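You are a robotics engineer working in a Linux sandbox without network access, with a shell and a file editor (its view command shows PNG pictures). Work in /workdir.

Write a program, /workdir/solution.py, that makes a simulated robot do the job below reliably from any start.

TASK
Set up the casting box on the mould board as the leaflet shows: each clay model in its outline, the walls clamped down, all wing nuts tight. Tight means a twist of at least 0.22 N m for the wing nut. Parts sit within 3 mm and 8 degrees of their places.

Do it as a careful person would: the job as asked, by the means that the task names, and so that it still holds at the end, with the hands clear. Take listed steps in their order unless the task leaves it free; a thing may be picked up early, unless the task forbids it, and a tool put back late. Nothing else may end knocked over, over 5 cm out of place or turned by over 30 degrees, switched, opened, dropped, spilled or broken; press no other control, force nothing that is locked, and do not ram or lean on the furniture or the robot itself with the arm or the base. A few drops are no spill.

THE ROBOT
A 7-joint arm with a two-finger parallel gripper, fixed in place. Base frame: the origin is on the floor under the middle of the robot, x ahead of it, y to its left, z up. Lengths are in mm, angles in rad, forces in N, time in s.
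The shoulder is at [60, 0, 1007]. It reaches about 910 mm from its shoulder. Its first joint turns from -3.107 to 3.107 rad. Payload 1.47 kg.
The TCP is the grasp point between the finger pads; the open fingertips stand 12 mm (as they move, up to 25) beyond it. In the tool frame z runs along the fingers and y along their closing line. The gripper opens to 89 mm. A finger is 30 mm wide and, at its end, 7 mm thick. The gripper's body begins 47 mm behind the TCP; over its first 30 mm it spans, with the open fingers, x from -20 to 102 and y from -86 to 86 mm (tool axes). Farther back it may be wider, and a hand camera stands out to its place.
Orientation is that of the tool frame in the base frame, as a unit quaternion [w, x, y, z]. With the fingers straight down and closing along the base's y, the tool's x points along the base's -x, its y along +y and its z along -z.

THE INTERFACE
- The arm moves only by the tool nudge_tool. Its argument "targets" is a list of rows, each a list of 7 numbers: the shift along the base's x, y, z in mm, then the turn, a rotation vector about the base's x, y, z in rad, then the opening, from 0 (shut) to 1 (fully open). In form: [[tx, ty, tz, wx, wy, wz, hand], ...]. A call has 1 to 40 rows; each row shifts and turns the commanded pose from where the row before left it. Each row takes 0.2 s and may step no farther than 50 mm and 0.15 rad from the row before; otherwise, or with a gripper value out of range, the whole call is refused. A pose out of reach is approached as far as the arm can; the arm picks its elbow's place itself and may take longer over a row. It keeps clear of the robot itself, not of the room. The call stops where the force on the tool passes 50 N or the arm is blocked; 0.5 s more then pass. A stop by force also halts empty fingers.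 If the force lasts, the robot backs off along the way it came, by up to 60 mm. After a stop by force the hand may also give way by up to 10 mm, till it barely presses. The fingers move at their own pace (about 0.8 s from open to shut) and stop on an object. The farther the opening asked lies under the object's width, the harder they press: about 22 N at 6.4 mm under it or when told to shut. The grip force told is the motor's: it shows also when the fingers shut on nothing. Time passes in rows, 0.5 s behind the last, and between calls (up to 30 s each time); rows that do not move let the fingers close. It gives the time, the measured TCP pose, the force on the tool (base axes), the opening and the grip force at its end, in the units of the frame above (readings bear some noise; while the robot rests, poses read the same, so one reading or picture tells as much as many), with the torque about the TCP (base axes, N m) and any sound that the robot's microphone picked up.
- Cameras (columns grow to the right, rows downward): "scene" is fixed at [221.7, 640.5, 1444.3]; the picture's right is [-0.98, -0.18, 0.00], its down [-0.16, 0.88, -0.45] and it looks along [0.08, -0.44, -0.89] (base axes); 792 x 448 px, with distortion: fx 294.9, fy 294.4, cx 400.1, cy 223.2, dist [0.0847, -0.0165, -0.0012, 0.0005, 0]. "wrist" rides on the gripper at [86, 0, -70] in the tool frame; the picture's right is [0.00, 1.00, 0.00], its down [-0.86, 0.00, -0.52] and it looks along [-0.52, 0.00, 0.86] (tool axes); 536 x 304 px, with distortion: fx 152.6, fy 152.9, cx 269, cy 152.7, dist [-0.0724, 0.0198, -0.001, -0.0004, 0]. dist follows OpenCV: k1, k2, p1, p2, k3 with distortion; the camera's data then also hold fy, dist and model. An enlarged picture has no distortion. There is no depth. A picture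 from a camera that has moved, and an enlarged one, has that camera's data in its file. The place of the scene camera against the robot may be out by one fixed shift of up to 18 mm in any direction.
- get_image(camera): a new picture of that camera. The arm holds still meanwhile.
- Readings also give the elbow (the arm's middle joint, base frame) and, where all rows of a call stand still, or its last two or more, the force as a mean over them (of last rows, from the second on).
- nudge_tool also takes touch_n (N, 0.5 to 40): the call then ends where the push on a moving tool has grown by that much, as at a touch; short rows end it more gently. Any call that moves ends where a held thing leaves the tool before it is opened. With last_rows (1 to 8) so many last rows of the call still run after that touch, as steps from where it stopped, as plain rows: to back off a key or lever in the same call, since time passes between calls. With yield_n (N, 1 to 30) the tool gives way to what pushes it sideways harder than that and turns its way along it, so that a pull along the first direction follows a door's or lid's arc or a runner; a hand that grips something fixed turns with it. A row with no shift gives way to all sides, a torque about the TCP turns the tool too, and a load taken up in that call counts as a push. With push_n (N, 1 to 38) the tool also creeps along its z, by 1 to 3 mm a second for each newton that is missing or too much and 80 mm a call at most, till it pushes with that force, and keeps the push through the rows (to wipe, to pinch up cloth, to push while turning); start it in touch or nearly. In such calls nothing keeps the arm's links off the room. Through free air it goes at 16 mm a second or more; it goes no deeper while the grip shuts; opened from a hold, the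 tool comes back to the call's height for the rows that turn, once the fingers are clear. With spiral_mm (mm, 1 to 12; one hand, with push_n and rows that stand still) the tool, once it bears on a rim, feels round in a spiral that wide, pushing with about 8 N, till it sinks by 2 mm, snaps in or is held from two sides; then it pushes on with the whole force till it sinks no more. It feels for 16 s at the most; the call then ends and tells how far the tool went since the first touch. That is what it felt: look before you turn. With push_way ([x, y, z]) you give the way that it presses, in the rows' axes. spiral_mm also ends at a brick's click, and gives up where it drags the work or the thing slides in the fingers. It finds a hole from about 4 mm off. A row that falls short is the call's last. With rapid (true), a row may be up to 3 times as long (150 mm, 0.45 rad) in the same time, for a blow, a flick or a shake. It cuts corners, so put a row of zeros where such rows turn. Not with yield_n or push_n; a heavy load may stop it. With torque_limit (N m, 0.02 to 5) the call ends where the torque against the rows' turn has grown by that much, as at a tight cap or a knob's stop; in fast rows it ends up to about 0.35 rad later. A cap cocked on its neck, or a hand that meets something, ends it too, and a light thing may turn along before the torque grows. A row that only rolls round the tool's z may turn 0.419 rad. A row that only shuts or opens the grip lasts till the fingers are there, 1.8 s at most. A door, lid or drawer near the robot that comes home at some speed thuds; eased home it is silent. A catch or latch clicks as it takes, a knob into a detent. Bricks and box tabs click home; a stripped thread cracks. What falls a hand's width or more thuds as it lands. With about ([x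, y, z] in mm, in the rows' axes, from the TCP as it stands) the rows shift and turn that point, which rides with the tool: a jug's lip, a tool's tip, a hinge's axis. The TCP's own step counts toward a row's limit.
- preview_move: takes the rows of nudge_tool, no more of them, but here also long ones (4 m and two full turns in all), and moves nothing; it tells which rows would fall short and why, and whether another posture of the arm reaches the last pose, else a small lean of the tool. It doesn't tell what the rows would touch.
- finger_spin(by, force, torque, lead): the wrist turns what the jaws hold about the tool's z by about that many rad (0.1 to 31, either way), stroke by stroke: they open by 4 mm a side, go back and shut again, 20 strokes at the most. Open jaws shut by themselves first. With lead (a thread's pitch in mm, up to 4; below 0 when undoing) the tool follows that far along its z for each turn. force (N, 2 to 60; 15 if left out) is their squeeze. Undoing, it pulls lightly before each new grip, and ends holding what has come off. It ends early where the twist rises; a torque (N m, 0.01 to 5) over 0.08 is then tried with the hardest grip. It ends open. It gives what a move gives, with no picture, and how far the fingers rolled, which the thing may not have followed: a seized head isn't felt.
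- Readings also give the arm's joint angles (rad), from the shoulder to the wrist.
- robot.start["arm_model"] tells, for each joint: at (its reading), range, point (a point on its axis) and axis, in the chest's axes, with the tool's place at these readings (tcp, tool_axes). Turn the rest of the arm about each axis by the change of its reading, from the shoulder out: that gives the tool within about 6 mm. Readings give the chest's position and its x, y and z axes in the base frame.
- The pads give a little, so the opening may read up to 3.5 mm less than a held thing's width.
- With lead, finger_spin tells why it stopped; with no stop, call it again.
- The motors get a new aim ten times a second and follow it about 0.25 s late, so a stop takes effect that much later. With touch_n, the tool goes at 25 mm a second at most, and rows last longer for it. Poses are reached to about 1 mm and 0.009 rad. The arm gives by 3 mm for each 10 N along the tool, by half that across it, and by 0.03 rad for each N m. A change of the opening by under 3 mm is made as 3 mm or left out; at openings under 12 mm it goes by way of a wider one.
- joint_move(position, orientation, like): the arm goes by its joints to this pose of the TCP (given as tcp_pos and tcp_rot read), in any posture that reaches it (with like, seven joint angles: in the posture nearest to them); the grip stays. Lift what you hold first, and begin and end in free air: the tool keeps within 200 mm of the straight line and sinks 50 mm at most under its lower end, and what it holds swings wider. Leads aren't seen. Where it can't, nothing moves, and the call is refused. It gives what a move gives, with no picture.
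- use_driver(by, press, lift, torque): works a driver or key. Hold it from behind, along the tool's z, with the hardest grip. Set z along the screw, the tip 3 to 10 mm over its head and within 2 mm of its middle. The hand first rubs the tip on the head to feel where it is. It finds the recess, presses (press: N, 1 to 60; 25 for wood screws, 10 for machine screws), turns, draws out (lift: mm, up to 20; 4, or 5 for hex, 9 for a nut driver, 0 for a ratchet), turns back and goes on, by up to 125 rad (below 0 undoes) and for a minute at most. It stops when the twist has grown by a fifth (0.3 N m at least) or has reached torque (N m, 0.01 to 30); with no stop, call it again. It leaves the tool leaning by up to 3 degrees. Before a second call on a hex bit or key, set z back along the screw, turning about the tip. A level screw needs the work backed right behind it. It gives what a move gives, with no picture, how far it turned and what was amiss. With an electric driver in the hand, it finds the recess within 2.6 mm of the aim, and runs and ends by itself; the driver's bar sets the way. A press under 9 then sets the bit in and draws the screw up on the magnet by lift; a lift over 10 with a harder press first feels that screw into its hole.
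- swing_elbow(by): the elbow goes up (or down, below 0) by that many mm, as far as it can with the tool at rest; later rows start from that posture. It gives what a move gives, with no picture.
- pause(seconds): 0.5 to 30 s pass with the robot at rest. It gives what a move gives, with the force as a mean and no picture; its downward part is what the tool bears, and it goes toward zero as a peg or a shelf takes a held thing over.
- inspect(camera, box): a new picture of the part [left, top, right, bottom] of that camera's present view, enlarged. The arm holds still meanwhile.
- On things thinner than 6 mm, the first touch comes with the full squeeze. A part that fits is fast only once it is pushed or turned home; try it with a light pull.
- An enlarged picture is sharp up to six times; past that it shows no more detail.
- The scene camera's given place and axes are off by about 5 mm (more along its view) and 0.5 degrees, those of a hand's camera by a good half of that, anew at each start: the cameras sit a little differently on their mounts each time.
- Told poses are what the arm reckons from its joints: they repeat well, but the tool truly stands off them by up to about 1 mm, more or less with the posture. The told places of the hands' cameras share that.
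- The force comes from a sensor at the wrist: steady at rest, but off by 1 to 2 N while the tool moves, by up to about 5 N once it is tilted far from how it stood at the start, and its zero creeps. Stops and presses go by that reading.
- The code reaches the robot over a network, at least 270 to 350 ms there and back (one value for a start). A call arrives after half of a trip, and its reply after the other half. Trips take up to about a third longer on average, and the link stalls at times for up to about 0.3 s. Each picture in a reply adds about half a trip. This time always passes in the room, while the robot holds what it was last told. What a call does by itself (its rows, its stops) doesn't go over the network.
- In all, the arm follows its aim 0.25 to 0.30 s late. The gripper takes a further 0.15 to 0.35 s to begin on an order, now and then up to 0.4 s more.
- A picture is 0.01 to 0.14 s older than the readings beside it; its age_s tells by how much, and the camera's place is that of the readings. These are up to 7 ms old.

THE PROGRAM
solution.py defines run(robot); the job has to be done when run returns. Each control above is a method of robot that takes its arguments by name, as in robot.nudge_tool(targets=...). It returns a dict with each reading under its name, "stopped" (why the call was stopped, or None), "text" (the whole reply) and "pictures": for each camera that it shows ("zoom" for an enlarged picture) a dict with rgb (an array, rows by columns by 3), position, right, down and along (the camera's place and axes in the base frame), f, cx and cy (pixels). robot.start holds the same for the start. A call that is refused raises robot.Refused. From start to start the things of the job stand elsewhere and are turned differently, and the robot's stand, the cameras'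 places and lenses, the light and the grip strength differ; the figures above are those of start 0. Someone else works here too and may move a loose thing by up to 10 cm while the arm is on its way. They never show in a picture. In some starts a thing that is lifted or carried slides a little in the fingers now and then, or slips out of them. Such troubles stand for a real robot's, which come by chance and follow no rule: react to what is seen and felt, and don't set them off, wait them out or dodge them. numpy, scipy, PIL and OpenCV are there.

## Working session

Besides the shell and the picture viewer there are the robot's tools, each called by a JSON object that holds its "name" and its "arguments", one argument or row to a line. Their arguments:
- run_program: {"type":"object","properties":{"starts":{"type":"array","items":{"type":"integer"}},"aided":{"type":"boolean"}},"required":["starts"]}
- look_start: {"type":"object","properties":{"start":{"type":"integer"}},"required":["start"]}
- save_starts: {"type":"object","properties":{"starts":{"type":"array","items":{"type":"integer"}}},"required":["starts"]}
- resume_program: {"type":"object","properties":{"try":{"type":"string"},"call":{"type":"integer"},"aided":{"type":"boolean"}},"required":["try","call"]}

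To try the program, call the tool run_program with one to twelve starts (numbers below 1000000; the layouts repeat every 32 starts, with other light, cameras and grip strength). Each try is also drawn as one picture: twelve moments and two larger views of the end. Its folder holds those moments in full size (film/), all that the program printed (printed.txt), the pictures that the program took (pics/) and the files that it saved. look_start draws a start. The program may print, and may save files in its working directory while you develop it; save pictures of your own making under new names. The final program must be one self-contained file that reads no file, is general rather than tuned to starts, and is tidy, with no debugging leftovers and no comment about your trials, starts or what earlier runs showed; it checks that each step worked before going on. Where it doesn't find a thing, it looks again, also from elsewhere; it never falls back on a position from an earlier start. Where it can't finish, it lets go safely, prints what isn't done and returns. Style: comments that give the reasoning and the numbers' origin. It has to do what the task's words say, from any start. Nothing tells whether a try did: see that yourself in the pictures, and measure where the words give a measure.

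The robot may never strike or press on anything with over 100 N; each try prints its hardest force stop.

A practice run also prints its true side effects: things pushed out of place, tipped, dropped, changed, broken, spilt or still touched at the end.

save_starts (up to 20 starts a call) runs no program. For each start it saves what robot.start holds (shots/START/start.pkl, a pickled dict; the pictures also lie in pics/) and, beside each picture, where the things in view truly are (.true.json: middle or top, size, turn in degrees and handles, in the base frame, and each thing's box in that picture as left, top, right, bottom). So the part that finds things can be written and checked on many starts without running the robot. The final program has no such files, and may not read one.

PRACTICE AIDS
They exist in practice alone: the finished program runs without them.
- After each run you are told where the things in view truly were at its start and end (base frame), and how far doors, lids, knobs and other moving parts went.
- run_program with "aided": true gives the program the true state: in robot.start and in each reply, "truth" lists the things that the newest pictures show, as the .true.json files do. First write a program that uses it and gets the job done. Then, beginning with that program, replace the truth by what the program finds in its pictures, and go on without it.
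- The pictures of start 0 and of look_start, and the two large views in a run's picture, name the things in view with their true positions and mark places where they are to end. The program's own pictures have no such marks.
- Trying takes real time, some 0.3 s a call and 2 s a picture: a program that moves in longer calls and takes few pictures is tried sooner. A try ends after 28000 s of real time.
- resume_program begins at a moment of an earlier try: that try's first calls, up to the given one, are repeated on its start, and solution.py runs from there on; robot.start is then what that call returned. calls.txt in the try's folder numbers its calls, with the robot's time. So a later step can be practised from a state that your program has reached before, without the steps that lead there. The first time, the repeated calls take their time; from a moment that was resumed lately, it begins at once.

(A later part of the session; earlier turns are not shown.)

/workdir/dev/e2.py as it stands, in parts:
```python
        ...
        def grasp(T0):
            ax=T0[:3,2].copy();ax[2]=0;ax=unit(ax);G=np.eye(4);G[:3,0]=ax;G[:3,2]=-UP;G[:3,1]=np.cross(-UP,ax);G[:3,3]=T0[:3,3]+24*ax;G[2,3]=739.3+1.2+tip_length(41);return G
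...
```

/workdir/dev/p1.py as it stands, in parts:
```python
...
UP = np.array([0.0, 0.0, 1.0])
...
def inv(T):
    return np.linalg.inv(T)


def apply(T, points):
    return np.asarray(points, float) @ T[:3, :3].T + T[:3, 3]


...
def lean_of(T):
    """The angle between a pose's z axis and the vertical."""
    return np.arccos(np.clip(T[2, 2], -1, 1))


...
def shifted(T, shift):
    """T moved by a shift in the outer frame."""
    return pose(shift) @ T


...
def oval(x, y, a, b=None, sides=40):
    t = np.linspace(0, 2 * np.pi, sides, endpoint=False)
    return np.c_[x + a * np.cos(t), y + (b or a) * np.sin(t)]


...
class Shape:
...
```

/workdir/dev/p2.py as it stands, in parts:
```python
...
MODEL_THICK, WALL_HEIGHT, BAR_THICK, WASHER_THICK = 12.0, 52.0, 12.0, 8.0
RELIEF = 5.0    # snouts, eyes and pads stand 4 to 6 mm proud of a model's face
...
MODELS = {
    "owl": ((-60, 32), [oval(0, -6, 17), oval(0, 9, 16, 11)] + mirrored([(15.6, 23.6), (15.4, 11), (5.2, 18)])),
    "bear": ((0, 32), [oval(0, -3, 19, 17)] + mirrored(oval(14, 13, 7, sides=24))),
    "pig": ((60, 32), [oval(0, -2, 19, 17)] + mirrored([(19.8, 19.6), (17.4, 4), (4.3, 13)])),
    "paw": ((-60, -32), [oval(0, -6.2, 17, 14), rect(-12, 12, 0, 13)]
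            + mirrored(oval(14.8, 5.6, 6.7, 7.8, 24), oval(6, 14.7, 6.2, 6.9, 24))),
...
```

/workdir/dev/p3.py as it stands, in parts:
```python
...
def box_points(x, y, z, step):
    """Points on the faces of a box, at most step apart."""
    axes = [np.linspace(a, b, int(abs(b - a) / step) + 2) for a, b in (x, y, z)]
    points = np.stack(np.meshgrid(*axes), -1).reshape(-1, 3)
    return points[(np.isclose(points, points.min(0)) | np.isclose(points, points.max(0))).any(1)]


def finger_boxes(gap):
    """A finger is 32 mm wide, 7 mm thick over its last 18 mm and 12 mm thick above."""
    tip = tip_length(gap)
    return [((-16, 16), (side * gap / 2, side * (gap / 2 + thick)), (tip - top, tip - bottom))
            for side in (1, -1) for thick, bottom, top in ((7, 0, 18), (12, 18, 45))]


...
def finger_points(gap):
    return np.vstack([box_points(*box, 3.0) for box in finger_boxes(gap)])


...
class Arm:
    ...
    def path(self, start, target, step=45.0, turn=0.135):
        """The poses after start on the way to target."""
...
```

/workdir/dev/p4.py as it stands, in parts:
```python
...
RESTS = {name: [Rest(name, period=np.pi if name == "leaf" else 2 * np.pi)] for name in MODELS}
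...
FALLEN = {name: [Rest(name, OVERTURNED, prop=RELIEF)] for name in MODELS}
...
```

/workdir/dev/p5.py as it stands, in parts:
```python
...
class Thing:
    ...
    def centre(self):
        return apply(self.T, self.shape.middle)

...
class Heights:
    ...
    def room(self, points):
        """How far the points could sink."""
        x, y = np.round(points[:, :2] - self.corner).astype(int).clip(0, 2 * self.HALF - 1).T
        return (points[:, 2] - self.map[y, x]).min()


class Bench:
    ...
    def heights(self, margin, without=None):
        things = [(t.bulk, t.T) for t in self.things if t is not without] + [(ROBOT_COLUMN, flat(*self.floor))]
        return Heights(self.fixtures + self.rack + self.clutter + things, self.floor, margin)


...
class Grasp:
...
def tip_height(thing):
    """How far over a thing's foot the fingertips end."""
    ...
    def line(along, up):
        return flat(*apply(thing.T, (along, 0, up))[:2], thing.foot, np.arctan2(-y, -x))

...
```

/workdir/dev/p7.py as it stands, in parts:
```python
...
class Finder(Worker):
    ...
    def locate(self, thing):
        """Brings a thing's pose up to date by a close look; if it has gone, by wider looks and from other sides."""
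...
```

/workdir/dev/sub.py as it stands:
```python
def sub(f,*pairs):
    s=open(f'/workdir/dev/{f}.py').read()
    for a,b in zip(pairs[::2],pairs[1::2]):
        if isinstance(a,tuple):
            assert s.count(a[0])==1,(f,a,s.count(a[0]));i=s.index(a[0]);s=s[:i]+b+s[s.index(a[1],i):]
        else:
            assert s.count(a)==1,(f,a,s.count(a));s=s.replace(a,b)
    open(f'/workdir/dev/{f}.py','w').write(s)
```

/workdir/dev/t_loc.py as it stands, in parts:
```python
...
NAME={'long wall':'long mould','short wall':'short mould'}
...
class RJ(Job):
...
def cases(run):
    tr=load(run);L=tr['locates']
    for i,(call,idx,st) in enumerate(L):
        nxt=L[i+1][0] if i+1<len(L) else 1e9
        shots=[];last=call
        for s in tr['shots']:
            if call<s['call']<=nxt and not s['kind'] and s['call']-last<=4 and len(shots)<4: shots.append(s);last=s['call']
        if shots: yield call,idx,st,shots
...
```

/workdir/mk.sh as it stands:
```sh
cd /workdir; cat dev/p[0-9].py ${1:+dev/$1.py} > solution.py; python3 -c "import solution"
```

```bash
cd /workdir && cat > /tmp/e.py <<'E'
import sys;sys.path.insert(0,'dev')
from sub import sub
sub('p3','''def finger_points(gap):
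    return np.vstack([box_points(*box, 3.0) for box in finger_boxes(gap)])
''','''def finger_points(*gaps):
    return np.vstack([box_points(*box, 3.0) for gap in gaps for box in finger_boxes(gap)])
''')
sub('p5','''        self.fingers = np.vstack([finger_points(round(width)), finger_points(round(self.gap))])
''','''        self.fingers = finger_points(round(width), round(self.gap))
''','''        self.width, self.gap, self.least = width, width + 2 * play, width - 4
''','''        self.width, self.gap = width, width + 2 * play
        self.least, self.margin = width - 4, 2    # the narrowest sound grip, and the least room beside a finger
''','''                    grasps[-1].least = 3.0
''','''                    grasps[-1].least, grasps[-1].margin = 3.0, 0
''','''    "tub": Shape([(oval(0, 0, 78.5), 0, 125)], step=200),
''','''    "tub": Shape([(oval(0, 0, 78.5), 0, 125)], step=200),
    **{name: Shape([(p, 0, MODEL_THICK) for p in pieces] + [(0.8 * p, 0, MODEL_THICK + RELIEF) for p in pieces], step=50)
       for name, (_, pieces) in MODELS.items()},
''')
sub('p8',('''        maps = [''','''            if cost == np.inf or'''),'''        maps = [(self.bench.heights(margin, thing), margin, cost) for margin, cost in ((7, 0), (4, 0.7), (2, 2), (0.5, 5))]

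        def trouble(grasp, T, gap):
            fingers = apply(T, finger_points(round(grasp.width), round(gap)))
            cost = next((cost for heights, margin, cost in maps if margin >= grasp.margin and heights.room(fingers) > 0.3),
                        np.inf)
''','trouble(grasp.T, grasp.fingers, grasp.gap)','trouble(grasp, grasp.T, grasp.gap)',
('''                total, gap = cost''','''                if total < least'''),'''                total = cost + (trouble(grasp, goal @ inv(grasp.hold), grasp.width + 8) if goals else 0)
''',('''        ups = [''','''        up, _ = min'''),'''        twins = [(1, 1, 1), (-1, -1, 1)] + [(1, 1, -1)] * (kind in ("bar", "washer"))
        ups = [((tool @ self.hold)[:3, :3] @ (rest.T[2, :3] * twin), 0.5 * (rest not in RESTS[kind]))
               for rest in RESTS[kind] + FALLEN.get(kind, []) for twin in twins]
''')
sub('p5','''        self.fingers = finger_points(round(width), round(self.gap))
        self.T = shifted(T, UP * (line[2, 3] + tip_height(thing) - apply(T, self.fingers)[:, 2].min()))
''','''        lowest = apply(T, finger_points(round(width), round(self.gap)))[:, 2].min()
        self.T = shifted(T, UP * (line[2, 3] + tip_height(thing) - lowest))
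''')
E
python3 /tmp/e.py; sh mk.sh; cat > dev/t_quick.py <<'E'
"""the first close look of each recorded locate, by the quick path"""
from t_loc import *
for run in sys.argv[1:]:
    n=0
    for call,idx,st,shots in cases(run):
        j=RJ(st,shots[:1]);t=j.bench.things[idx];M.clear();T0=t.T.copy()
        tru=[x for x in (shots[0].get('truth') or []) if NAME.get(t.kind,t.kind) in x['name'] and np.linalg.norm(t.centre[:2]-x['centre'][:2])<22]
        try: r=j.locate(t)
        except Out: r=False
        x=min(tru,key=lambda x:np.linalg.norm(t.centre-x['centre'])) if tru else None;n+=1
        lean=np.degrees(lean_of(t.T));m=sorted(set(M))[::-1]
        rival=[a for a in m if abs(a[2]-lean)>20][:1]
        bad=(r and not x and t.kind!='nut') or (x and (not r or np.linalg.norm(t.centre-x['centre'])>4.5 or min(abs(lean-x['tilt']),abs(180-lean-x['tilt'])+99*(t.kind not in('bar','washer')))>12))
        if bad or t.askew or r and rival and rival[0][0]>m[0][0]-.08 and t.kind not in MODELS: print(run,call,t.kind,r,'BAD'*bool(bad),'ASKEW'*t.askew,t.centre.round(),round(lean),x and (x['centre'],x['tilt']),m[:1],rival)
E
(python3 dev/t_quick.py 030_start48 030_start49 030_start50 030_start51 030_start64 030_start65 > /tmp/o1 &  python3 dev/t_quick.py 029_start44 029_start45 029_start46 029_start47 028_start40 028_start41 > /tmp/o2; wait); cat /tmp/o1 /tmp/o2
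```

```text
030_start48 117 long wall True BAD ASKEW [197. 519. 772.] 180 ([197.0, 518.0, 772.0], 0) [(1.15, 772, 180)] [(1.14, 772, 0)]
030_start48 133 long wall True BAD ASKEW [163. 488. 772.] 180 ([163.0, 487.0, 772.0], 0) [(1.12, 772, 180)] [(1.1, 772, 0)]
030_start48 395 nut True   [667. 314. 751.] 0 None [(1.09, 751, 0)] [(1.03, 748, 90)]
030_start49 131 long wall True BAD ASKEW [512. 187. 772.] 180 ([512.0, 186.0, 772.0], 0) [(1.08, 772, 180)] [(1.06, 772, 0)]
030_start49 147 long wall True BAD ASKEW [466. 194. 772.] 180 ([466.0, 194.0, 772.0], 0) [(1.08, 772, 180)] [(1.08, 772, 0)]
030_start49 256 washer False BAD  [622. -85. 762.] 0 ([622.0, -86.0, 762.0], 0) [(0.6, 751, 90)] [(0.6, 751, 90)]
030_start49 365 washer False BAD  [ 608. -250.  820.] 0 ([597.0, -260.0, 820.0], 0) [(0.89, 751, 90)] [(0.89, 751, 90)]
030_start49 428 washer False BAD  [ 463. -268.  762.] 0 ([463.0, -268.0, 762.0], 0) [(0.09, 751, 90)] [(0.09, 751, 90)]
030_start49 432 washer False BAD  [ 463. -268.  762.] 0 ([463.0, -268.0, 762.0], 0) [(0.65, 751, 90)] [(0.65, 751, 90)]
030_start49 436 washer False BAD  [ 463. -268.  762.] 0 ([463.0, -268.0, 762.0], 0) [(0.09, 751, 90)] [(0.09, 751, 90)]
030_start49 440 washer False BAD  [ 463. -268.  762.] 0 ([463.0, -268.0, 762.0], 0) [(0.09, 751, 90)] [(0.09, 751, 90)]
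030_start50 148 long wall True BAD ASKEW [375. 565. 772.] 180 ([375.0, 565.0, 772.0], 0) [(1.09, 772, 180)] [(1.07, 772, 0)]
030_start50 163 long wall True BAD ASKEW [331. 579. 772.] 180 ([331.0, 579.0, 772.0], 0) [(1.11, 772, 180)] [(1.08, 772, 0)]
030_start50 523 nut True  ASKEW [665. -82. 750.] 180 None [(1.12, 750, 180)] [(0.73, 750, 0)]
030_start50 527 nut True  ASKEW [665. -81. 750.] 180 None [(1.09, 750, 180)] [(0.81, 750, 0)]
030_start50 540 nut True  ASKEW [634. -87. 750.] 180 None [(1.07, 750, 180)] [(0.77, 750, 0)]
030_start51 125 long wall True BAD ASKEW [432. 282. 771.] 180 ([432.0, 283.0, 772.0], 0) [(1.08, 771, 180)] [(1.04, 771, 0)]
030_start51 142 long wall True BAD ASKEW [386. 285. 771.] 180 ([386.0, 285.0, 772.0], 0) [(1.05, 771, 180)] [(1.03, 771, 0)]
030_start51 274 washer False BAD  [375.  -4. 807.] 0 ([391.0, -16.0, 762.0], 180) [] []
030_start51 279 washer False BAD  [390. -17. 761.] 0 ([391.0, -16.0, 762.0], 180) [] []
030_start51 283 washer False BAD  [390. -17. 761.] 0 ([391.0, -16.0, 762.0], 180) [] []
030_start51 287 washer False BAD  [390. -17. 761.] 0 ([391.0, -16.0, 762.0], 180) [] []
030_start51 291 washer False BAD  [390. -17. 761.] 0 ([391.0, -16.0, 762.0], 180) [] []
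030_start51 326 washer False BAD  [ 553. -135.  761.] 0 ([553.0, -135.0, 762.0], 180) [(0.25, 750, 90)] [(0.25, 750, 90)]
030_start51 338 washer False BAD  [575.  36. 768.] 90 ([558.0, 50.0, 820.0], 0) [(0.83, 750, 90)] [(0.64, 743, 0)]
030_start51 518 nut False BAD  [ 473. -344.  747.] 90 ([466.0, -331.0, 748.0], 90) [(0.77, 747, 90)] [(0.61, 750, 0)]
030_start51 522 nut False BAD  [ 464. -332.  747.] 90 ([466.0, -331.0, 748.0], 90) [(0.88, 747, 90)] [(0.73, 747, 123)]
030_start51 633 nut True BAD  [ 403. -399.  747.] 90 ([385.0, -412.0, 750.0], 0) [(1.07, 747, 90)] [(0.85, 750, 0)]
030_start51 649 nut True BAD  [ 368. -401.  750.] 0 ([385.0, -412.0, 750.0], 0) [(1.02, 750, 0)] [(0.7, 750, 180)]
030_start51 656 nut True BAD  [ 367. -402.  750.] 0 ([385.0, -412.0, 750.0], 0) [(1.07, 750, 0)] [(0.79, 750, 180)]
030_start51 670 nut True BAD  [ 359. -406.  750.] 0 ([385.0, -411.0, 750.0], 0) [(1.11, 750, 0)] [(0.8, 750, 180)]
030_start64 127 long wall True   [218. 506. 772.] 0 ([217.0, 506.0, 772.0], 0) [(1.25, 772, 180)] [(1.25, 772, 180)]
030_start64 143 long wall True   [235. 549. 772.] 0 ([234.0, 549.0, 772.0], 0) [(1.25, 772, 0)] [(1.22, 772, 180)]
030_start64 249 washer False BAD  [502. 417. 762.] 0 ([502.0, 418.0, 762.0], 0) [(0.66, 751, 90)] [(0.66, 751, 90)]
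030_start64 310 washer True BAD  [624. -50. 744.] 0 None [(1.27, 744, 0)] [(0.83, 751, 90)]
030_start65 119 long wall True BAD ASKEW [119. 593. 773.] 180 ([119.0, 594.0, 772.0], 0) [(1.17, 773, 180)] [(1.16, 773, 0)]
030_start65 134 long wall True BAD ASKEW [ 83. 564. 773.] 180 ([84.0, 564.0, 772.0], 0) [(1.13, 773, 180)] [(1.09, 773, 0)]
030_start65 198 short wall True BAD  [ 12. 504. 773.] 0 ([49.0, 535.0, 772.0], 0) [(1.25, 773, 0)] [(0.89, 773, 180)]
030_start65 211 short wall True BAD  [ 48. 534. 773.] 0 ([13.0, 505.0, 772.0], 0) [(1.23, 773, 0)] [(1.02, 767, 180)]
029_start44 50 owl False BAD  [ 588. -139.  746.] 0 ([589.0, -138.0, 752.0], 11) [(1.2, 751, 180)] [(1.2, 751, 180)]
029_start44 153 paw False BAD  [491.  21. 764.] 0 ([491.0, 21.0, 766.0], 0) [] []
029_start44 209 leaf True BAD  [ 679. -256.  746.] 0 None [(1.34, 751, 180)] [(1.34, 751, 180)]
029_start44 224 long wall True BAD ASKEW [518. 393. 772.] 180 ([518.0, 393.0, 772.0], 0) [(1.07, 772, 180)] [(1.05, 772, 0)]
029_start44 264 long wall True   [ 564. -238.  766.] 0 ([564.0, -238.0, 766.0], 0) [(1.27, 766, 0)] [(1.24, 766, 180)]
029_start44 278 long wall True BAD ASKEW [472. 388. 772.] 180 ([472.0, 387.0, 772.0], 0) [(1.16, 772, 180)] [(1.15, 772, 0)]
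029_start44 306 short wall True BAD  [539. 252. 744.] 90 None [(0.8, 744, 90)] [(0.72, 766, 0)]
029_start45 70 owl True BAD  [431. 211. 746.] 0 None [(0.94, 751, 180)] [(0.94, 751, 180)]
029_start45 96 bear True BAD  [593.   4. 746.] 0 None [(1.17, 751, 180)] [(1.17, 751, 180)]
029_start45 176 heart True BAD  [513. 195. 746.] 0 None [(1.12, 746, 0)] [(0.95, 751, 180)]
029_start45 206 long wall True BAD ASKEW [ 85. 591. 772.] 180 ([85.0, 591.0, 772.0], 0) [(1.14, 772, 180)] [(1.09, 772, 0)]
029_start45 263 long wall True BAD ASKEW [ 47. 565. 772.] 180 ([47.0, 566.0, 772.0], 0) [(1.14, 772, 180)] [(1.12, 772, 0)]
029_start45 276 long wall True BAD  [145. 564. 751.] 90 None [(0.89, 751, 90)] [(0.55, 772, 180)]
029_start45 304 long wall True   [705. 261. 766.] 0 ([705.0, 262.0, 766.0], 0) [(1.26, 766, 0)] [(1.25, 766, 180)]
029_start45 315 long wall True   [680. 226. 766.] 0 ([680.0, 227.0, 766.0], 0) [(1.28, 766, 0)] [(1.27, 766, 180)]
029_start45 326 long wall True   [680. 226. 766.] 0 ([680.0, 227.0, 766.0], 0) [(1.27, 766, 0)] [(1.26, 766, 180)]
029_start45 337 long wall True   [680. 226. 766.] 0 ([681.0, 227.0, 766.0], 0) [(1.26, 766, 0)] [(1.24, 766, 180)]
029_start45 348 long wall True   [680. 227. 766.] 0 ([680.0, 228.0, 766.0], 0) [(1.27, 766, 0)] [(1.26, 766, 180)]
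029_start45 471 short wall True BAD  [440. 237. 751.] 90 None [(0.76, 751, 90)] [(0.7, 766, 0)]
029_start45 548 short wall True BAD  [431. 271. 751.] 90 ([432.0, 274.0, 758.0], 79) [(0.79, 751, 90)] [(0.62, 766, 0)]
029_start45 567 short wall True BAD  [434. 273. 745.] 90 ([432.0, 274.0, 758.0], 79) [(0.83, 745, 90)] [(0.63, 772, 0)]
029_start45 585 short wall True BAD  [435. 272. 745.] 90 ([432.0, 274.0, 758.0], 79) [(0.84, 745, 90)] [(0.66, 766, 0)]
029_start45 608 short wall True BAD  [435. 273. 745.] 90 ([432.0, 274.0, 758.0], 79) [(0.82, 745, 90)] [(0.58, 772, 0)]
029_start45 626 short wall True BAD  [433. 273. 751.] 90 ([432.0, 274.0, 758.0], 79) [(0.84, 751, 90)] [(0.56, 772, 0)]
029_start45 643 short wall True BAD  [432. 272. 751.] 90 ([432.0, 274.0, 758.0], 79) [(0.83, 751, 90)] [(0.68, 772, 0)]
029_start46 45 owl False BAD  [398. 412. 771.] 0 ([396.0, 421.0, 770.0], 12) [] []
029_start46 67 owl False BAD  [356. 449. 764.] 0 ([351.0, 448.0, 767.0], 0) [(0.35, 751, 180)] [(0.35, 751, 180)]
029_start46 188 long wall True   [130. 581. 772.] 0 ([130.0, 581.0, 772.0], 0) [(1.26, 772, 0)] [(1.25, 772, 180)]
029_start46 205 long wall True   [139. 626. 772.] 0 ([139.0, 626.0, 772.0], 0) [(1.2, 772, 0)] [(1.17, 772, 180)]
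029_start46 259 short wall True BAD  [243. 522. 745.] 90 None [(1.26, 745, 90)] [(0.87, 766, 180)]
029_start46 287 short wall True BAD  [744. 226. 745.] 90 None [(1.25, 745, 90)] [(0.6, 766, 0)]
029_start46 313 short wall True BAD  [755. 193. 745.] 90 None [(1.26, 745, 90)] [(0.65, 772, 0)]
029_start47 50 owl False BAD  [ 499. -234.  764.] 0 ([499.0, -234.0, 767.0], 0) [(0.69, 751, 180)] [(0.69, 751, 180)]
029_start47 165 leaf False BAD  [ 479. -241.  764.] 0 ([479.0, -243.0, 766.0], 25) [(0.69, 751, 180)] [(0.69, 751, 180)]
029_start47 287 long wall True BAD ASKEW [451. 243. 772.] 180 ([451.0, 242.0, 772.0], 0) [(1.14, 772, 180)] [(1.11, 772, 0)]
029_start47 299 long wall True BAD  [508.  70. 751.] 90 None [(0.93, 751, 90)] [(0.85, 772, 0)]
029_start47 344 long wall True   [638.   1. 766.] 0 ([638.0, 0.0, 766.0], 0) [(1.24, 766, 0)] [(1.21, 766, 180)]
029_start47 359 long wall True BAD ASKEW [406. 239. 772.] 180 ([405.0, 239.0, 772.0], 0) [(1.16, 772, 180)] [(1.13, 772, 0)]
029_start47 386 short wall False BAD  [470. -68. 797.] 0 ([449.0, -64.0, 791.0], 82) [(0.45, 751, 90)] [(0.45, 751, 90)]
029_start47 442 short wall False BAD  [ 454. -143.  830.] 0 ([463.0, -128.0, 799.0], 86) [(0.5, 766, 0)] [(0.44, 772, 180)]
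028_start40 141 paw True BAD  [544. 129. 751.] 180 None [(1.16, 751, 180)] [(0.73, 746, 0)]
028_start40 153 paw True BAD  [526. 108. 751.] 180 None [(1.23, 751, 180)] [(0.7, 746, 0)]
028_start40 236 long wall True   [ 85. 570. 772.] 0 ([84.0, 569.0, 772.0], 0) [(1.18, 772, 0)] [(1.14, 772, 180)]
028_start40 251 long wall True   [ 52. 537. 772.] 0 ([52.0, 536.0, 772.0], 0) [(1.11, 772, 0)] [(1.09, 772, 180)]
028_start40 397 short wall True BAD  [575. 415. 744.] 90 None [(1.26, 744, 90)] [(0.67, 772, 0)]
028_start40 425 short wall True BAD  [687. 288. 744.] 90 None [(1.21, 744, 90)] [(0.63, 766, 0)]
028_start40 451 short wall True BAD  [680. 282. 744.] 90 None [(1.21, 744, 90)] [(0.59, 766, 0)]
028_start40 477 short wall True BAD  [680. 283. 744.] 90 None [(1.21, 744, 90)] [(0.53, 772, 0)]
028_start41 83 owl True BAD  [ 377. -118.  746.] 0 None [(1.25, 751, 180)] [(1.25, 751, 180)]
028_start41 209 long wall True BAD ASKEW [374. 368. 772.] 180 ([374.0, 368.0, 772.0], 0) [(1.13, 772, 180)] [(1.08, 772, 0)]
028_start41 224 long wall True   [328. 366. 772.] 0 ([328.0, 366.0, 772.0], 0) [(1.17, 772, 0)] [(1.14, 772, 180)]
028_start41 256 long wall True BAD  [ 358. -189.  745.] 90 None [(1.03, 745, 90)] [(0.67, 766, 180)]
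028_start41 284 long wall True   [ 471. -378.  766.] 0 ([472.0, -378.0, 766.0], 0) [(1.28, 766, 0)] [(1.24, 766, 180)]
028_start41 389 short wall True BAD  [ 651. -343.  745.] 90 None [(1.28, 745, 90)] [(0.64, 772, 0)]
```

```bash
cd /workdir && ls && ls dev && wc -l dev/p?.py && cat mk.sh && cat dev/p1.py dev/p2.py
```

```text
dev
mk.sh
mont.py
pics
runs
shots
solution.py
start0
t1.py
all.py
bak1
bak2
base.py
boards.pkl
cal0.pkl
cal0.py
chaos.py
chaos_part.py
dbg.py
e1.py
e2.py
e3.py
e4.py
e5.py
e6.py
e7.py
ev.py
fake.py
fake2.py
lab.py
lab_part.py
labc.py
lg.sh
lh.sh
mkres.py
mont.py
p1.py
p2.py
p3.py
p4.py
p5.py
p6.py
p7.py
p8.py
p9.py
s.sh
solution_026_dbg.py
sub.py
sv.py
t10.py
t11.py
t12.py
t13.py
t14.py
t15.py
t16.py
t17.py
t18.py
t19.py
t2.py
t20.py
t3.py
t4.py
t5.py
t6.py
t7.py
t8.py
t9.py
t_a.py
t_col.py
t_col2.py
t_dip.py
t_dip2.py
t_gate.py
t_h.py
t_hull.py
t_lay.py
t_loc.py
t_m.py
t_n.py
t_o.py
t_pat.py
t_peg.py
t_quick.py
t_r.py
t_s.py
t_seat.py
t_seg.py
t_spot.py
t_stud.py
t_w.py
tr.py
util.py
v1
x0.py
x1.py
x2.py
   362 dev/p1.py
   134 dev/p2.py
   183 dev/p3.py
   305 dev/p4.py
   241 dev/p5.py
   174 dev/p6.py
   219 dev/p7.py
   358 dev/p8.py
   220 dev/p9.py
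  2196 total
cd /workdir; cat dev/p[0-9].py ${1:+dev/$1.py} > solution.py; python3 -c "import solution"
import contextlib
import functools
import itertools

import cv2
import numpy as np
from scipy import fft, ndimage, optimize
from scipy.spatial.transform import Rotation

# ---------------------------------------------------------------------------
# Poses are 4 x 4 matrices; lengths are in mm, angles in rad.
# ---------------------------------------------------------------------------
UP = np.array([0.0, 0.0, 1.0])


def pose(p=(0, 0, 0), turn=(0, 0, 0)):
    """The pose at p, turned by the rotation vector turn."""
    T = np.eye(4)
    T[:3, :3] = Rotation.from_rotvec(turn).as_matrix()
    T[:3, 3] = p
    return T


def flat(x, y, z, yaw=0.0):
    return pose((x, y, z), (0, 0, yaw))


def inv(T):
    return np.linalg.inv(T)


def apply(T, points):
    return np.asarray(points, float) @ T[:3, :3].T + T[:3, 3]


def rotvec(T):
    return Rotation.from_matrix(T[:3, :3]).as_rotvec()


def yaw_of(T):
    return np.arctan2(T[1, 0], T[0, 0])


def lean_of(T):
    """The angle between a pose's z axis and the vertical."""
    return np.arccos(np.clip(T[2, 2], -1, 1))


def wrap(angle, period=2 * np.pi):
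    return (angle + period / 2) % period - period / 2


def unit(v):
    v = np.asarray(v, float)
    return v / np.maximum(np.linalg.norm(v, axis=-1, keepdims=True), 1e-9)


def shifted(T, shift):
    """T moved by a shift in the outer frame."""
    return pose(shift) @ T


def box(points, T, margin):
    """The corners of a box round points that are given in the frame T."""
    return apply(T, list(itertools.product(*zip(points.min(0) - margin, points.max(0) + margin))))


def stepped(T, step, axes):
    """T shifted by step[:3] and turned about its origin by step[3:], both given in axes."""
    out = T.copy()
    out[:3, :3] = Rotation.from_rotvec(axes @ step[3:]).as_matrix() @ T[:3, :3]
    out[:3, 3] += axes @ step[:3]
    return out


def difference(T, start, axes):
    """The step that leads from start to T (the inverse of stepped)."""
    return np.r_[axes.T @ (T[:3, 3] - start[:3, 3]), axes.T @ rotvec(T @ inv(start))]


# ---------------------------------------------------------------------------
# Shapes: unions of convex prisms, with the edges that a camera can see.
# ---------------------------------------------------------------------------
def oval(x, y, a, b=None, sides=40):
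    t = np.linspace(0, 2 * np.pi, sides, endpoint=False)
    return np.c_[x + a * np.cos(t), y + (b or a) * np.sin(t)]


def rect(x0, x1, y0, y1):
    return np.array([[x0, y0], [x1, y0], [x1, y1], [x0, y1]], float)


def mirrored(*polygons):
    """The polygons and their mirror images across x = 0."""
    return [np.array(p, float) * (s, 1) for p in polygons for s in (1, -1)]


# Stands a prism that is drawn in x and y up, so that its drawing lies in x and z.
STANDING = pose(turn=(np.pi / 2, 0, 0))


class Shape:
    lines = False

    def __init__(self, prisms, holes=(), step=1.5, bevel=0.0):
        """prisms: (convex polygon, from z, to z[, frame]); holes: rims as (x, y, z, radius, facing).

        The edges are sampled every step mm. bevel is how far rounding sets an edge back.
        """
        self.hulls, self.corners, samples = [], [], []
        for polygon, z0, z1, *frame in prisms:
            samples.append(self._add_prism(np.array(polygon, float), z0, z1, *frame or [np.eye(4)], step))
        samples = np.vstack(samples)
        point, _, face_a, face_b = np.split(samples[:, :12], 4, axis=1)
        # An edge that lies inside the union or flush in a neighbour's face doesn't show.
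        buried = self.holds(point + 0.2 * face_a - 0.1 * face_b) | self.holds(point + 0.2 * face_b - 0.1 * face_a)
        samples[:, :3] -= bevel * unit(face_a + face_b) * samples[:, 12:]
        samples = [samples[~buried]]
        for x, y, z, radius, facing in holes:
            t = np.linspace(0, 2 * np.pi, 28, endpoint=False)
            out = np.c_[np.cos(t), np.sin(t), 0 * t]
            face = np.tile(facing * UP, (len(t), 1))
            samples.append(np.c_[(x, y, z) + radius * out, np.cross(UP, out), face, face, 1 + 0 * t])
        samples = np.vstack(samples)
        self.point, self.tangent, self.face_a, self.face_b = np.split(samples[:, :12], 4, axis=1)
        self.sharp = samples[:, 12] > 0
        self.bevel = bevel
        self.vertices = np.vstack(self.corners)
        self.middle = (self.vertices.min(0) + self.vertices.max(0)) / 2
        self.radius = np.linalg.norm(self.vertices - self.middle, axis=1).max()
        lattice = np.array(list(itertools.product(*np.linspace(self.vertices.min(0), self.vertices.max(0), 19)[1::2].T)))
        self.inner = lattice[self.holds(lattice)]

    def _add_prism(self, a, z0, z1, frame, step):
        if cv2.contourArea(a.astype(np.float32), True) < 0:
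            a = a[::-1]
        low, high = (np.c_[a, np.full(len(a), z)] for z in (z0, z1))
        side = unit(np.cross(np.roll(low, -1, 0) - low, UP))
        edges = []
        for i in range(len(a)):
            j = (i + 1) % len(a)
            # Sides that meet at under 25 degrees stand for one curved face.
            edges += [(low[i], low[j], side[i], -UP, 1), (high[i], high[j], side[i], UP, 1),
                      (low[j], high[j], side[i], side[j], side[i] @ side[j] < 0.9)]
        samples = []
        for p, q, face_a, face_b, sharp in edges:
            n = max(1, round(np.linalg.norm(q - p) / step))
            points = apply(frame, p + (np.arange(n)[:, None] + 0.5) / n * (q - p))
            ways = np.array([unit(q - p), face_a, face_b]) @ frame[:3, :3].T
            samples.append(np.c_[points, np.tile(np.r_[ways.ravel(), sharp], (n, 1))])
        normals = np.vstack([side, UP, -UP]) @ frame[:3, :3].T
        self.hulls.append((normals, (normals * apply(frame, np.vstack([low, high[0], low[0]]))).sum(1)))
        self.corners.append(apply(frame, np.vstack([low, high])))
        return np.vstack(samples)

    def holds(self, points):
        return np.any([(points @ normals.T < offsets).all(1) for normals, offsets in self.hulls], axis=0)

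    def hides(self, points, eye, margin):
        """Which points the shape, grown by margin, hides from the eye (all in its own frame)."""
        ray, hidden = eye - points, np.zeros(len(points), bool)
        if (np.linalg.norm(np.cross(unit(ray), self.middle - eye), axis=1) > self.radius + 2).all():
            return hidden
        for normals, offsets in self.hulls:
            rate = ray @ normals.T + 1e-9
            cut = (offsets + margin - points @ normals.T) / rate
            enter = np.where(rate < 0, cut, 0).max(1).clip(0)
            hidden |= np.where(rate > 0, cut, 1).min(1).clip(None, 1) > enter
        return hidden

    def edges_from(self, eye):
        """Indices of the edge samples that show from a point in the shape's own frame."""
        ray = eye - self.point
        front_a, front_b = (ray * self.face_a).sum(1) > 0, (ray * self.face_b).sum(1) > 0
        seen = np.flatnonzero(np.where(self.sharp, front_a | front_b, front_a != front_b))
        return seen[~self.hides(self.point[seen], eye, -0.15 - self.bevel)]

    def edges_seen(self, T, picture, screens=()):
        """Indices of the edge samples that show in a picture with the shape at T."""
        if not picture.shows(apply(T, self.point), 4).any():
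            return np.zeros(0, int)
        seen = self.edges_from(apply(inv(T), picture.eye))
        return seen[picture.sees(apply(T, self.point[seen]), screens)]


# ---------------------------------------------------------------------------
# Pictures, and fitting shapes to the edges in them.
# ---------------------------------------------------------------------------
def told_camera(data):
    T = np.eye(4)
    u, _, v = np.linalg.svd(np.array([data["right"], data["down"], data["along"]]).T)
    T[:3, :3], T[:3, 3] = u @ v, data["position"]
    return T


class Picture:
    def __init__(self, data, correction=np.eye(4), screens=(), white=None):
        """correction: the camera's true pose in the frame of its told pose. screens: the fingers.

        white: the tone in which this camera shows the board.
        """
        self.rgb, self.screens, self.white = data["rgb"], list(screens), white
        self.f = np.array([data["f"], data.get("fy", data["f"])])
        self.centre = np.array([data["cx"], data["cy"]]) - 0.5    # told from the first pixel's corner
        self.dist = data.get("dist")
        self.told = told_camera(data)
        self.correct(correction)
        # The square root evens out the contrast of edges in light and in shade.
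        self.tone = cv2.GaussianBlur(np.sqrt(self.rgb.astype(np.float32) + 8), (0, 0), 0.9)
        self._tensors = {}

    def correct(self, correction):
        self.camera = self.told @ correction
        self.eye = self.camera[:3, 3]

    def local(self, points):
        return (points - self.eye) @ self.camera[:3, :3]

    def project(self, points):
        X = self.local(np.asarray(points, float))
        xy = X[..., :2] / np.maximum(X[..., 2:], 1e-3)
        if self.dist is not None:
            k1, k2, p1, p2, k3 = self.dist
            x, y = xy[..., 0].clip(-4, 4), xy[..., 1].clip(-4, 4)
            r2 = x * x + y * y
            k = 1 + r2 * (k1 + r2 * (k2 + r2 * k3))
            k = np.where(r2 < 5, k, 9)    # the lens polynomial means nothing far outside the view
            xy = np.stack([x * k + 2 * p1 * x * y + p2 * (r2 + 2 * x * x),
                           y * k + 2 * p2 * x * y + p1 * (r2 + 2 * y * y)], -1)
        return xy * self.f + self.centre

    def shows(self, points, border=0):
        uv = self.project(points)
        size = np.array(self.rgb.shape[1::-1])
        return (self.local(points)[..., 2] > 5) & (uv >= border).all(-1) & (uv <= size - 1 - border).all(-1)

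    def sees(self, points, screens):
        """Indices of the points in view. screens: things, as (shape, pose), that may stand in the way."""
        seen = np.flatnonzero(self.shows(points, 4))
        for shape, place in self.screens + list(screens):
            seen = seen[~shape.hides(apply(inv(place), points[seen]), apply(inv(place), self.eye), 0.7)]
        return seen

    def pixels_per_mm(self, points):
        return self.f[0] / self.local(points)[..., 2]

    def sample(self, image, pixels):
        uv = pixels.astype(np.float32)
        return cv2.remap(image, uv[..., 0], uv[..., 1], cv2.INTER_LINEAR, borderMode=cv2.BORDER_REPLICATE)

    def across(self, points, tangents):
        """The pixels of edge points and the edges' normals in the picture."""
        uv = self.project(points)
        return uv, unit(self.project(points + 0.2 * tangents) - uv)[:, ::-1] * (1, -1)

    def edge_score(self, pixels, normals, blur):
        """From 0 to 1: how well the picture, blurred by so many pixels, shows an edge with this normal."""
        blur = max(1, round(blur))
        if blur not in self._tensors:
            tone = cv2.GaussianBlur(self.tone, (0, 0), blur)
            gx, gy = (cv2.Sobel(tone, -1, i, 1 - i, scale=blur / 8) for i in (1, 0))
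            self._tensors[blur] = np.dstack([(gx * gx).sum(2), (gx * gy).sum(2), (gy * gy).sum(2)])
        xx, xy, yy = np.moveaxis(self.sample(self._tensors[blur], pixels), -1, 0)
        nx, ny = normals.T
        over = xx * nx * nx + 2 * xy * nx * ny + yy * ny * ny
        strength = (np.sqrt(over.clip(0)) - 1.5 * np.sqrt((xx + yy - over).clip(0))).clip(0)
        return strength / (strength + 0.3)

    def find_edges(self, points, tangents, reach, lines=False):
        """Looks reach mm to both sides of predicted edge points (or of thin dark lines).

        Returns the pixels found, the normals, and a weight from 0 to 1 for each.
        """
        uv, normals = self.across(points, tangents)
        span = np.maximum(reach * self.pixels_per_mm(points), 2.0)
        steps = np.arange(-np.ceil(span.max()) - 2, np.ceil(span.max()) + 2.1, 0.5)
        profile = self.sample(self.tone, uv[:, None] + steps[:, None] * normals[:, None])
        if lines:
            strength = ndimage.gaussian_filter1d(profile.mean(2), 2.0, axis=1, order=2).clip(0) * 16
        else:
            strength = np.linalg.norm(np.gradient(profile, axis=1), axis=2) * 2
        left, mid, right = strength[:, :-2], strength[:, 1:-1], strength[:, 2:]
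        near = np.exp(-(steps[1:-1] / span[:, None]) ** 2) * (np.abs(steps[1:-1]) <= span[:, None])
        merit = (mid >= left) & (mid > right) & (mid > 0.08)
        merit = merit * mid / (mid + 0.4) * near
        best = (np.arange(len(uv)), merit.argmax(1))
        left, mid, right = left[best], mid[best], right[best]
        offset = steps[1:-1][best[1]] + 0.25 * (right - left) / np.maximum(2 * mid - left - right, 1e-6)
        weight = np.where(merit[best] > 0, mid / (mid + 0.2), 0)
        return uv + np.where(weight > 0, offset, 0)[:, None] * normals, normals, weight


class Fit:
    """A fitted pose. support: the share of the edges in view that were found where it puts them."""

    def __init__(self, T, support, count):
        self.T, self.support, self.count = T, support, count


def refine(shape, T, pictures, spread, axes=np.eye(3), expected=None, screens=(),
           reaches=(2.5, 1.8, 1.2, 0.8, 0.6, 0.5)):
    """Gauss-Newton fit of a shape's edges, starting at T and searching ever less far.

    spread: how far the pose may be from expected (three shifts and three turns, in axes).
    """
    expected = T if expected is None else expected
    nudges = np.diag([0.1] * 3 + [0.002] * 3)
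    support = count = 0
    for reach in reaches:
        matches = []
        for picture in pictures:
            seen = shape.edges_seen(T, picture, screens)
            if len(seen):
                points = apply(T, shape.point[seen])
                found = picture.find_edges(points, shape.tangent[seen] @ T[:3, :3].T, reach, shape.lines)
                matches.append((picture, shape.point[seen], picture.pixels_per_mm(points), *found))
        if not matches:
            return Fit(T, 0, 0)

        def misses(T):
            return np.concatenate([((p.project(apply(T, points)) - uv) * normals).sum(1) / scale
                                   for p, points, scale, uv, normals, _ in matches])

        trust = np.concatenate([m[-1] for m in matches])
        for _ in range(2):
            miss = misses(T)
            J = np.array([(misses(stepped(T, n, axes)) - miss) / n.sum() for n in nudges]).T
            # Neighbouring samples share their errors, so each counts as good to 0.5 mm only.
            weight = trust / (1 + (miss / (0.4 * reach)) ** 2) / 0.5 ** 2
            prior = 1 / np.square(spread)
            step = -np.linalg.solve(J.T * weight @ J + np.diag(prior),
                                    J.T @ (weight * miss) + prior * difference(T, expected, axes))
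            T = stepped(T, step, axes)
        # An edge counts as found within 0.45 mm, or within 0.7 pixels where those are coarser.
        slack = np.maximum(0.45, 0.7 / np.concatenate([m[2] for m in matches]))
        support, count = np.mean((trust > 0.3) & (np.abs(misses(T)) < slack)), len(trust)
    return Fit(T, support, count)


def sweep(shape, poses, shifts, pictures, blur, screens=(), keep=3):
    """Tries each pose with each shift on pictures blurred by blur mm; gives the best poses, shifted."""
    results = []
    for T in poses:
        total, count = np.zeros(len(shifts)), 0
        for picture in pictures:
            seen = shape.edges_seen(T, picture, screens)
            seen = seen[::max(1, len(seen) // 120)]
            if len(seen):
                points = apply(T, shape.point[seen])
                _, normals = picture.across(points, shape.tangent[seen] @ T[:3, :3].T)
                scale = picture.pixels_per_mm(points).mean()
                total += picture.edge_score(picture.project(points + shifts[:, None]), normals, blur * scale).sum(1)
                count += len(seen)
        results.append((total.max() / (count + 10), shifted(T, shifts[total.argmax()])))
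    return [T for _, T in sorted(results, key=lambda r: -r[0])[:keep]]


def grid(a, b, half_a, half_b, step):
    """Shifts along the directions a and b."""
    i, j = np.meshgrid(*(step * np.arange(-int(h / step), int(h / step) + 1) for h in (half_a, half_b)))
    return i.reshape(-1, 1) * np.asarray(a, float) + j.reshape(-1, 1) * np.asarray(b, float)


# ---------------------------------------------------------------------------
# The kit. Its sizes were measured in close-ups from the hand camera.
# Board frame: origin in the middle of its top, x along the long grooves,
# y toward the row of animals.
# ---------------------------------------------------------------------------
BOARD_HALF, BOARD_THICK = (142.0, 137.0), 18.0
GROOVE_X, GROOVE_Y, GROOVE_HALF, GROOVE_DEPTH = 100.0, 72.0, 5.25, 6.0
STUD_Y, STUD_TOP = 118.0, 84.2
STUDS = [(sx * GROOVE_X, sy * STUD_Y) for sy in (1, -1) for sx in (-1, 1)]
MODEL_THICK, WALL_HEIGHT, BAR_THICK, WASHER_THICK = 12.0, 52.0, 12.0, 8.0
RELIEF = 5.0    # snouts, eyes and pads stand 4 to 6 mm proud of a model's face
SLOT, TAB = 10.7, 18.65    # the widths of a wall's slots, and of the tabs between them and its ends
WALL_TOP = WALL_HEIGHT - GROOVE_DEPTH
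NUT_HEIGHT, NUT_SPAN, NUT_HUB = 21.0, 42.0, 8.0
PITCH = 1.25    # the studs are M8
THREAD_START = 7.7    # a nut slides down its stud until it is this far above its washer


def leaf_outline():
    t = np.linspace(-1, 1, 25)[:-1]
    half = np.c_[12.8 * (1 - t * t) ** 0.75, 22.8 * t]
    return [np.vstack([half, -half])]


# Each model's place on the board and the convex pieces of its outline.
MODELS = {
    "owl": ((-60, 32), [oval(0, -6, 17), oval(0, 9, 16, 11)] + mirrored([(15.6, 23.6), (15.4, 11), (5.2, 18)])),
    "bear": ((0, 32), [oval(0, -3, 19, 17)] + mirrored(oval(14, 13, 7, sides=24))),
    "pig": ((60, 32), [oval(0, -2, 19, 17)] + mirrored([(19.8, 19.6), (17.4, 4), (4.3, 13)])),
    "paw": ((-60, -32), [oval(0, -6.2, 17, 14), rect(-12, 12, 0, 13)]
            + mirrored(oval(14.8, 5.6, 6.7, 7.8, 24), oval(6, 14.7, 6.2, 6.9, 24))),
    "heart": ((0, -32), [np.array([(0, -20.9), (18, -0.1), (0, 7), (-18, -0.1)])] + mirrored(oval(9.5, 7, 11))),
    "leaf": ((60, -32), leaf_outline()),
}
# Two pegs in each outline go into two holes in the model's back.
PEG_PLACES = {"owl": ((0, 10), (0, -10)), "bear": ((9, -2), (-9, -2)), "pig": ((7, 6), (-7, -7)),
              "paw": ((-7, 5), (7, -8)), "heart": ((7, 3), (-7, 3)), "leaf": ((0, 7), (0, -7))}


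def wall_shape(half_length, slot, slots_up):
    """A 9 mm board with two slots, half its height deep and chamfered at their mouths."""
    a, b, c, h = slot - SLOT / 2, slot + SLOT / 2, 2.0, WALL_HEIGHT
    pieces = [np.array([(-a, 0), (a, 0), (a, h - c), (a - c, h), (c - a, h), (-a, h - c)]),
              rect(-half_length, half_length, 0, 25.4)]
    pieces += mirrored([(b, 0), (half_length, 0), (half_length, h), (b + c, h), (b, h - c)])
    return Shape([(p if slots_up else (0, h) + p * (1, -1), -4.5, 4.5, STANDING) for p in pieces],
                 step=2.0, bevel=0.3)


def bar_shape():
    t = np.linspace(0, np.pi / 2, 6)
    corner = np.c_[128.5 + 4.5 * np.cos(t), 7.5 + 4.5 * np.sin(t)]
    outline = np.vstack([corner, corner[::-1] * (-1, 1), -corner, corner[::-1] * (1, -1)])
    return Shape([(outline, 0, BAR_THICK)], [(s * STUD_Y, 0, BAR_THICK, 4.75, 1) for s in (1, -1)],
                 step=2.5, bevel=0.15)


def nut_shape():
    """The origin is in the middle of the hub's foot, the wings spread along x."""
    wing = [(7, 1), (12.1, 2), (NUT_SPAN / 2, 9.9), (NUT_SPAN / 2, NUT_HEIGHT), (12.9, NUT_HEIGHT), (7, 11)]
    return Shape([(oval(0, 0, NUT_HUB, sides=28), 0, 10.9)] + [(w, -2, 2, STANDING) for w in mirrored(wing)],
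                 [(0, 0, 0, 4.25, -1), (0, 0, 10.9, 4.25, 1)], step=1.0, bevel=0.15)


def board_shape():
    def fields(half, groove):
        return [(-half, -groove - GROOVE_HALF), (GROOVE_HALF - groove, groove - GROOVE_HALF),
                (groove + GROOVE_HALF, half)]

    x, y = BOARD_HALF
    prisms = [(rect(-x, x, -y, y), -BOARD_THICK, -GROOVE_DEPTH)]
    prisms += [(rect(*a, *b), -BOARD_THICK, 0) for a in fields(x, GROOVE_X) for b in fields(y, GROOVE_Y)]
    return Shape(prisms, step=3.0, bevel=0.3)


SHAPES = {name: Shape([(p, 0, MODEL_THICK) for p in pieces]) for name, (_, pieces) in MODELS.items()}
SHAPES.update({
    "long wall": wall_shape(124.0, GROOVE_X, True),
    "short wall": wall_shape(96.0, GROOVE_Y, False),
    "bar": bar_shape(),
    "washer": Shape([(oval(0, 0, 11), 0, WASHER_THICK)], [(0, 0, WASHER_THICK, 4.6, 1), (0, 0, 0, 4.6, -1)],
                    bevel=0.3),
    "nut": nut_shape(),
    # The leaflet is an A3 sheet on a card stand, leaning back by 25 degrees.
    "leaflet": Shape([([(-97, 0), (97, 0), (29, 269)], -210, 210, flat(0, 0, 0, np.pi / 2) @ STANDING)], step=5.0),
    "tub": Shape([(oval(0, 0, 62), 0, 102), (oval(0, 0, 66.5), 102, 113)], step=4.0),
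})
BOARD = board_shape()
PEGS = Shape([(oval(*np.add(place, peg), 2.6, sides=8), 0, 7)
              for name, (place, _) in MODELS.items() for peg in PEG_PLACES[name]], step=7)
RACK = Shape([(rect(-57, 57, -88, 88), 0, 17)], step=50)
# A stud ends in a 1 mm chamfer.
STUD = Shape([(oval(0, 0, 3.95, sides=20), 0, STUD_TOP - 1)], [(0, 0, STUD_TOP, 3.0, 1)], step=2.0)


class Outlines:
    """The lines printed on the board, which run 1.5 mm outside the models. They are fitted like a shape."""
    lines = True

    def __init__(self):
        points, tangents = [], []
        for name, (place, _) in MODELS.items():
            shape = SHAPES[name]
            foot = np.flatnonzero(shape.face_b[:, 2] < -0.5)
            line = shape.point[foot] + 1.5 * shape.face_a[foot]
            clear = np.linalg.norm(line[:, None] - shape.point[foot], axis=2).min(1) > 1.45
            points.append(line[clear] + (*place, 0))
            tangents.append(shape.tangent[foot][clear])
        self.point, self.tangent = np.vstack(points), np.vstack(tangents)

    def edges_seen(self, T, picture, screens=()):
        return np.flatnonzero(picture.shows(apply(T, self.point), 4))


OUTLINES = Outlines()

# Colours against the white of the board, as logarithms: red over green, blue over green, brightness.
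COLOURS = {
    "table": (-0.16, 0.18, -0.8), "board": (0, 0, -0.1), "owl": (0.03, -0.06, -0.6), "bear": (0.38, -0.26, -0.95),
    "pig": (0.28, -0.04, -0.45), "paw": (0.02, -0.025, -0.3), "heart": (0.72, -0.18, -1), "leaf": (-0.16, -0.31, -0.85),
    "long wall": (0.17, -0.26, -0.7), "short wall": (0.24, -0.21, -0.9), "bar": (-0.59, 0.44, -0.8),
    "washer": (-0.02, 0.04, -1.5), "nut": (0.23, -0.85, -1),
}

# The places of the parts in the board frame, in the leaflet's order.
KIT = {name: [flat(*place, 0)] for name, (place, _) in MODELS.items()}
KIT.update({
    "long wall": [flat(0, side * GROOVE_Y, -GROOVE_DEPTH) for side in (1, -1)],
    "short wall": [flat(side * GROOVE_X, 0, -GROOVE_DEPTH, np.pi / 2) for side in (1, -1)],
    "bar": [flat(side * GROOVE_X, 0, WALL_TOP, np.pi / 2) for side in (1, -1)],
    "washer": [flat(x, y, WALL_TOP + BAR_THICK) for x, y in STUDS],
    "nut": [flat(x, y, WALL_TOP + BAR_THICK + WASHER_THICK) for x, y in STUDS],
})
```

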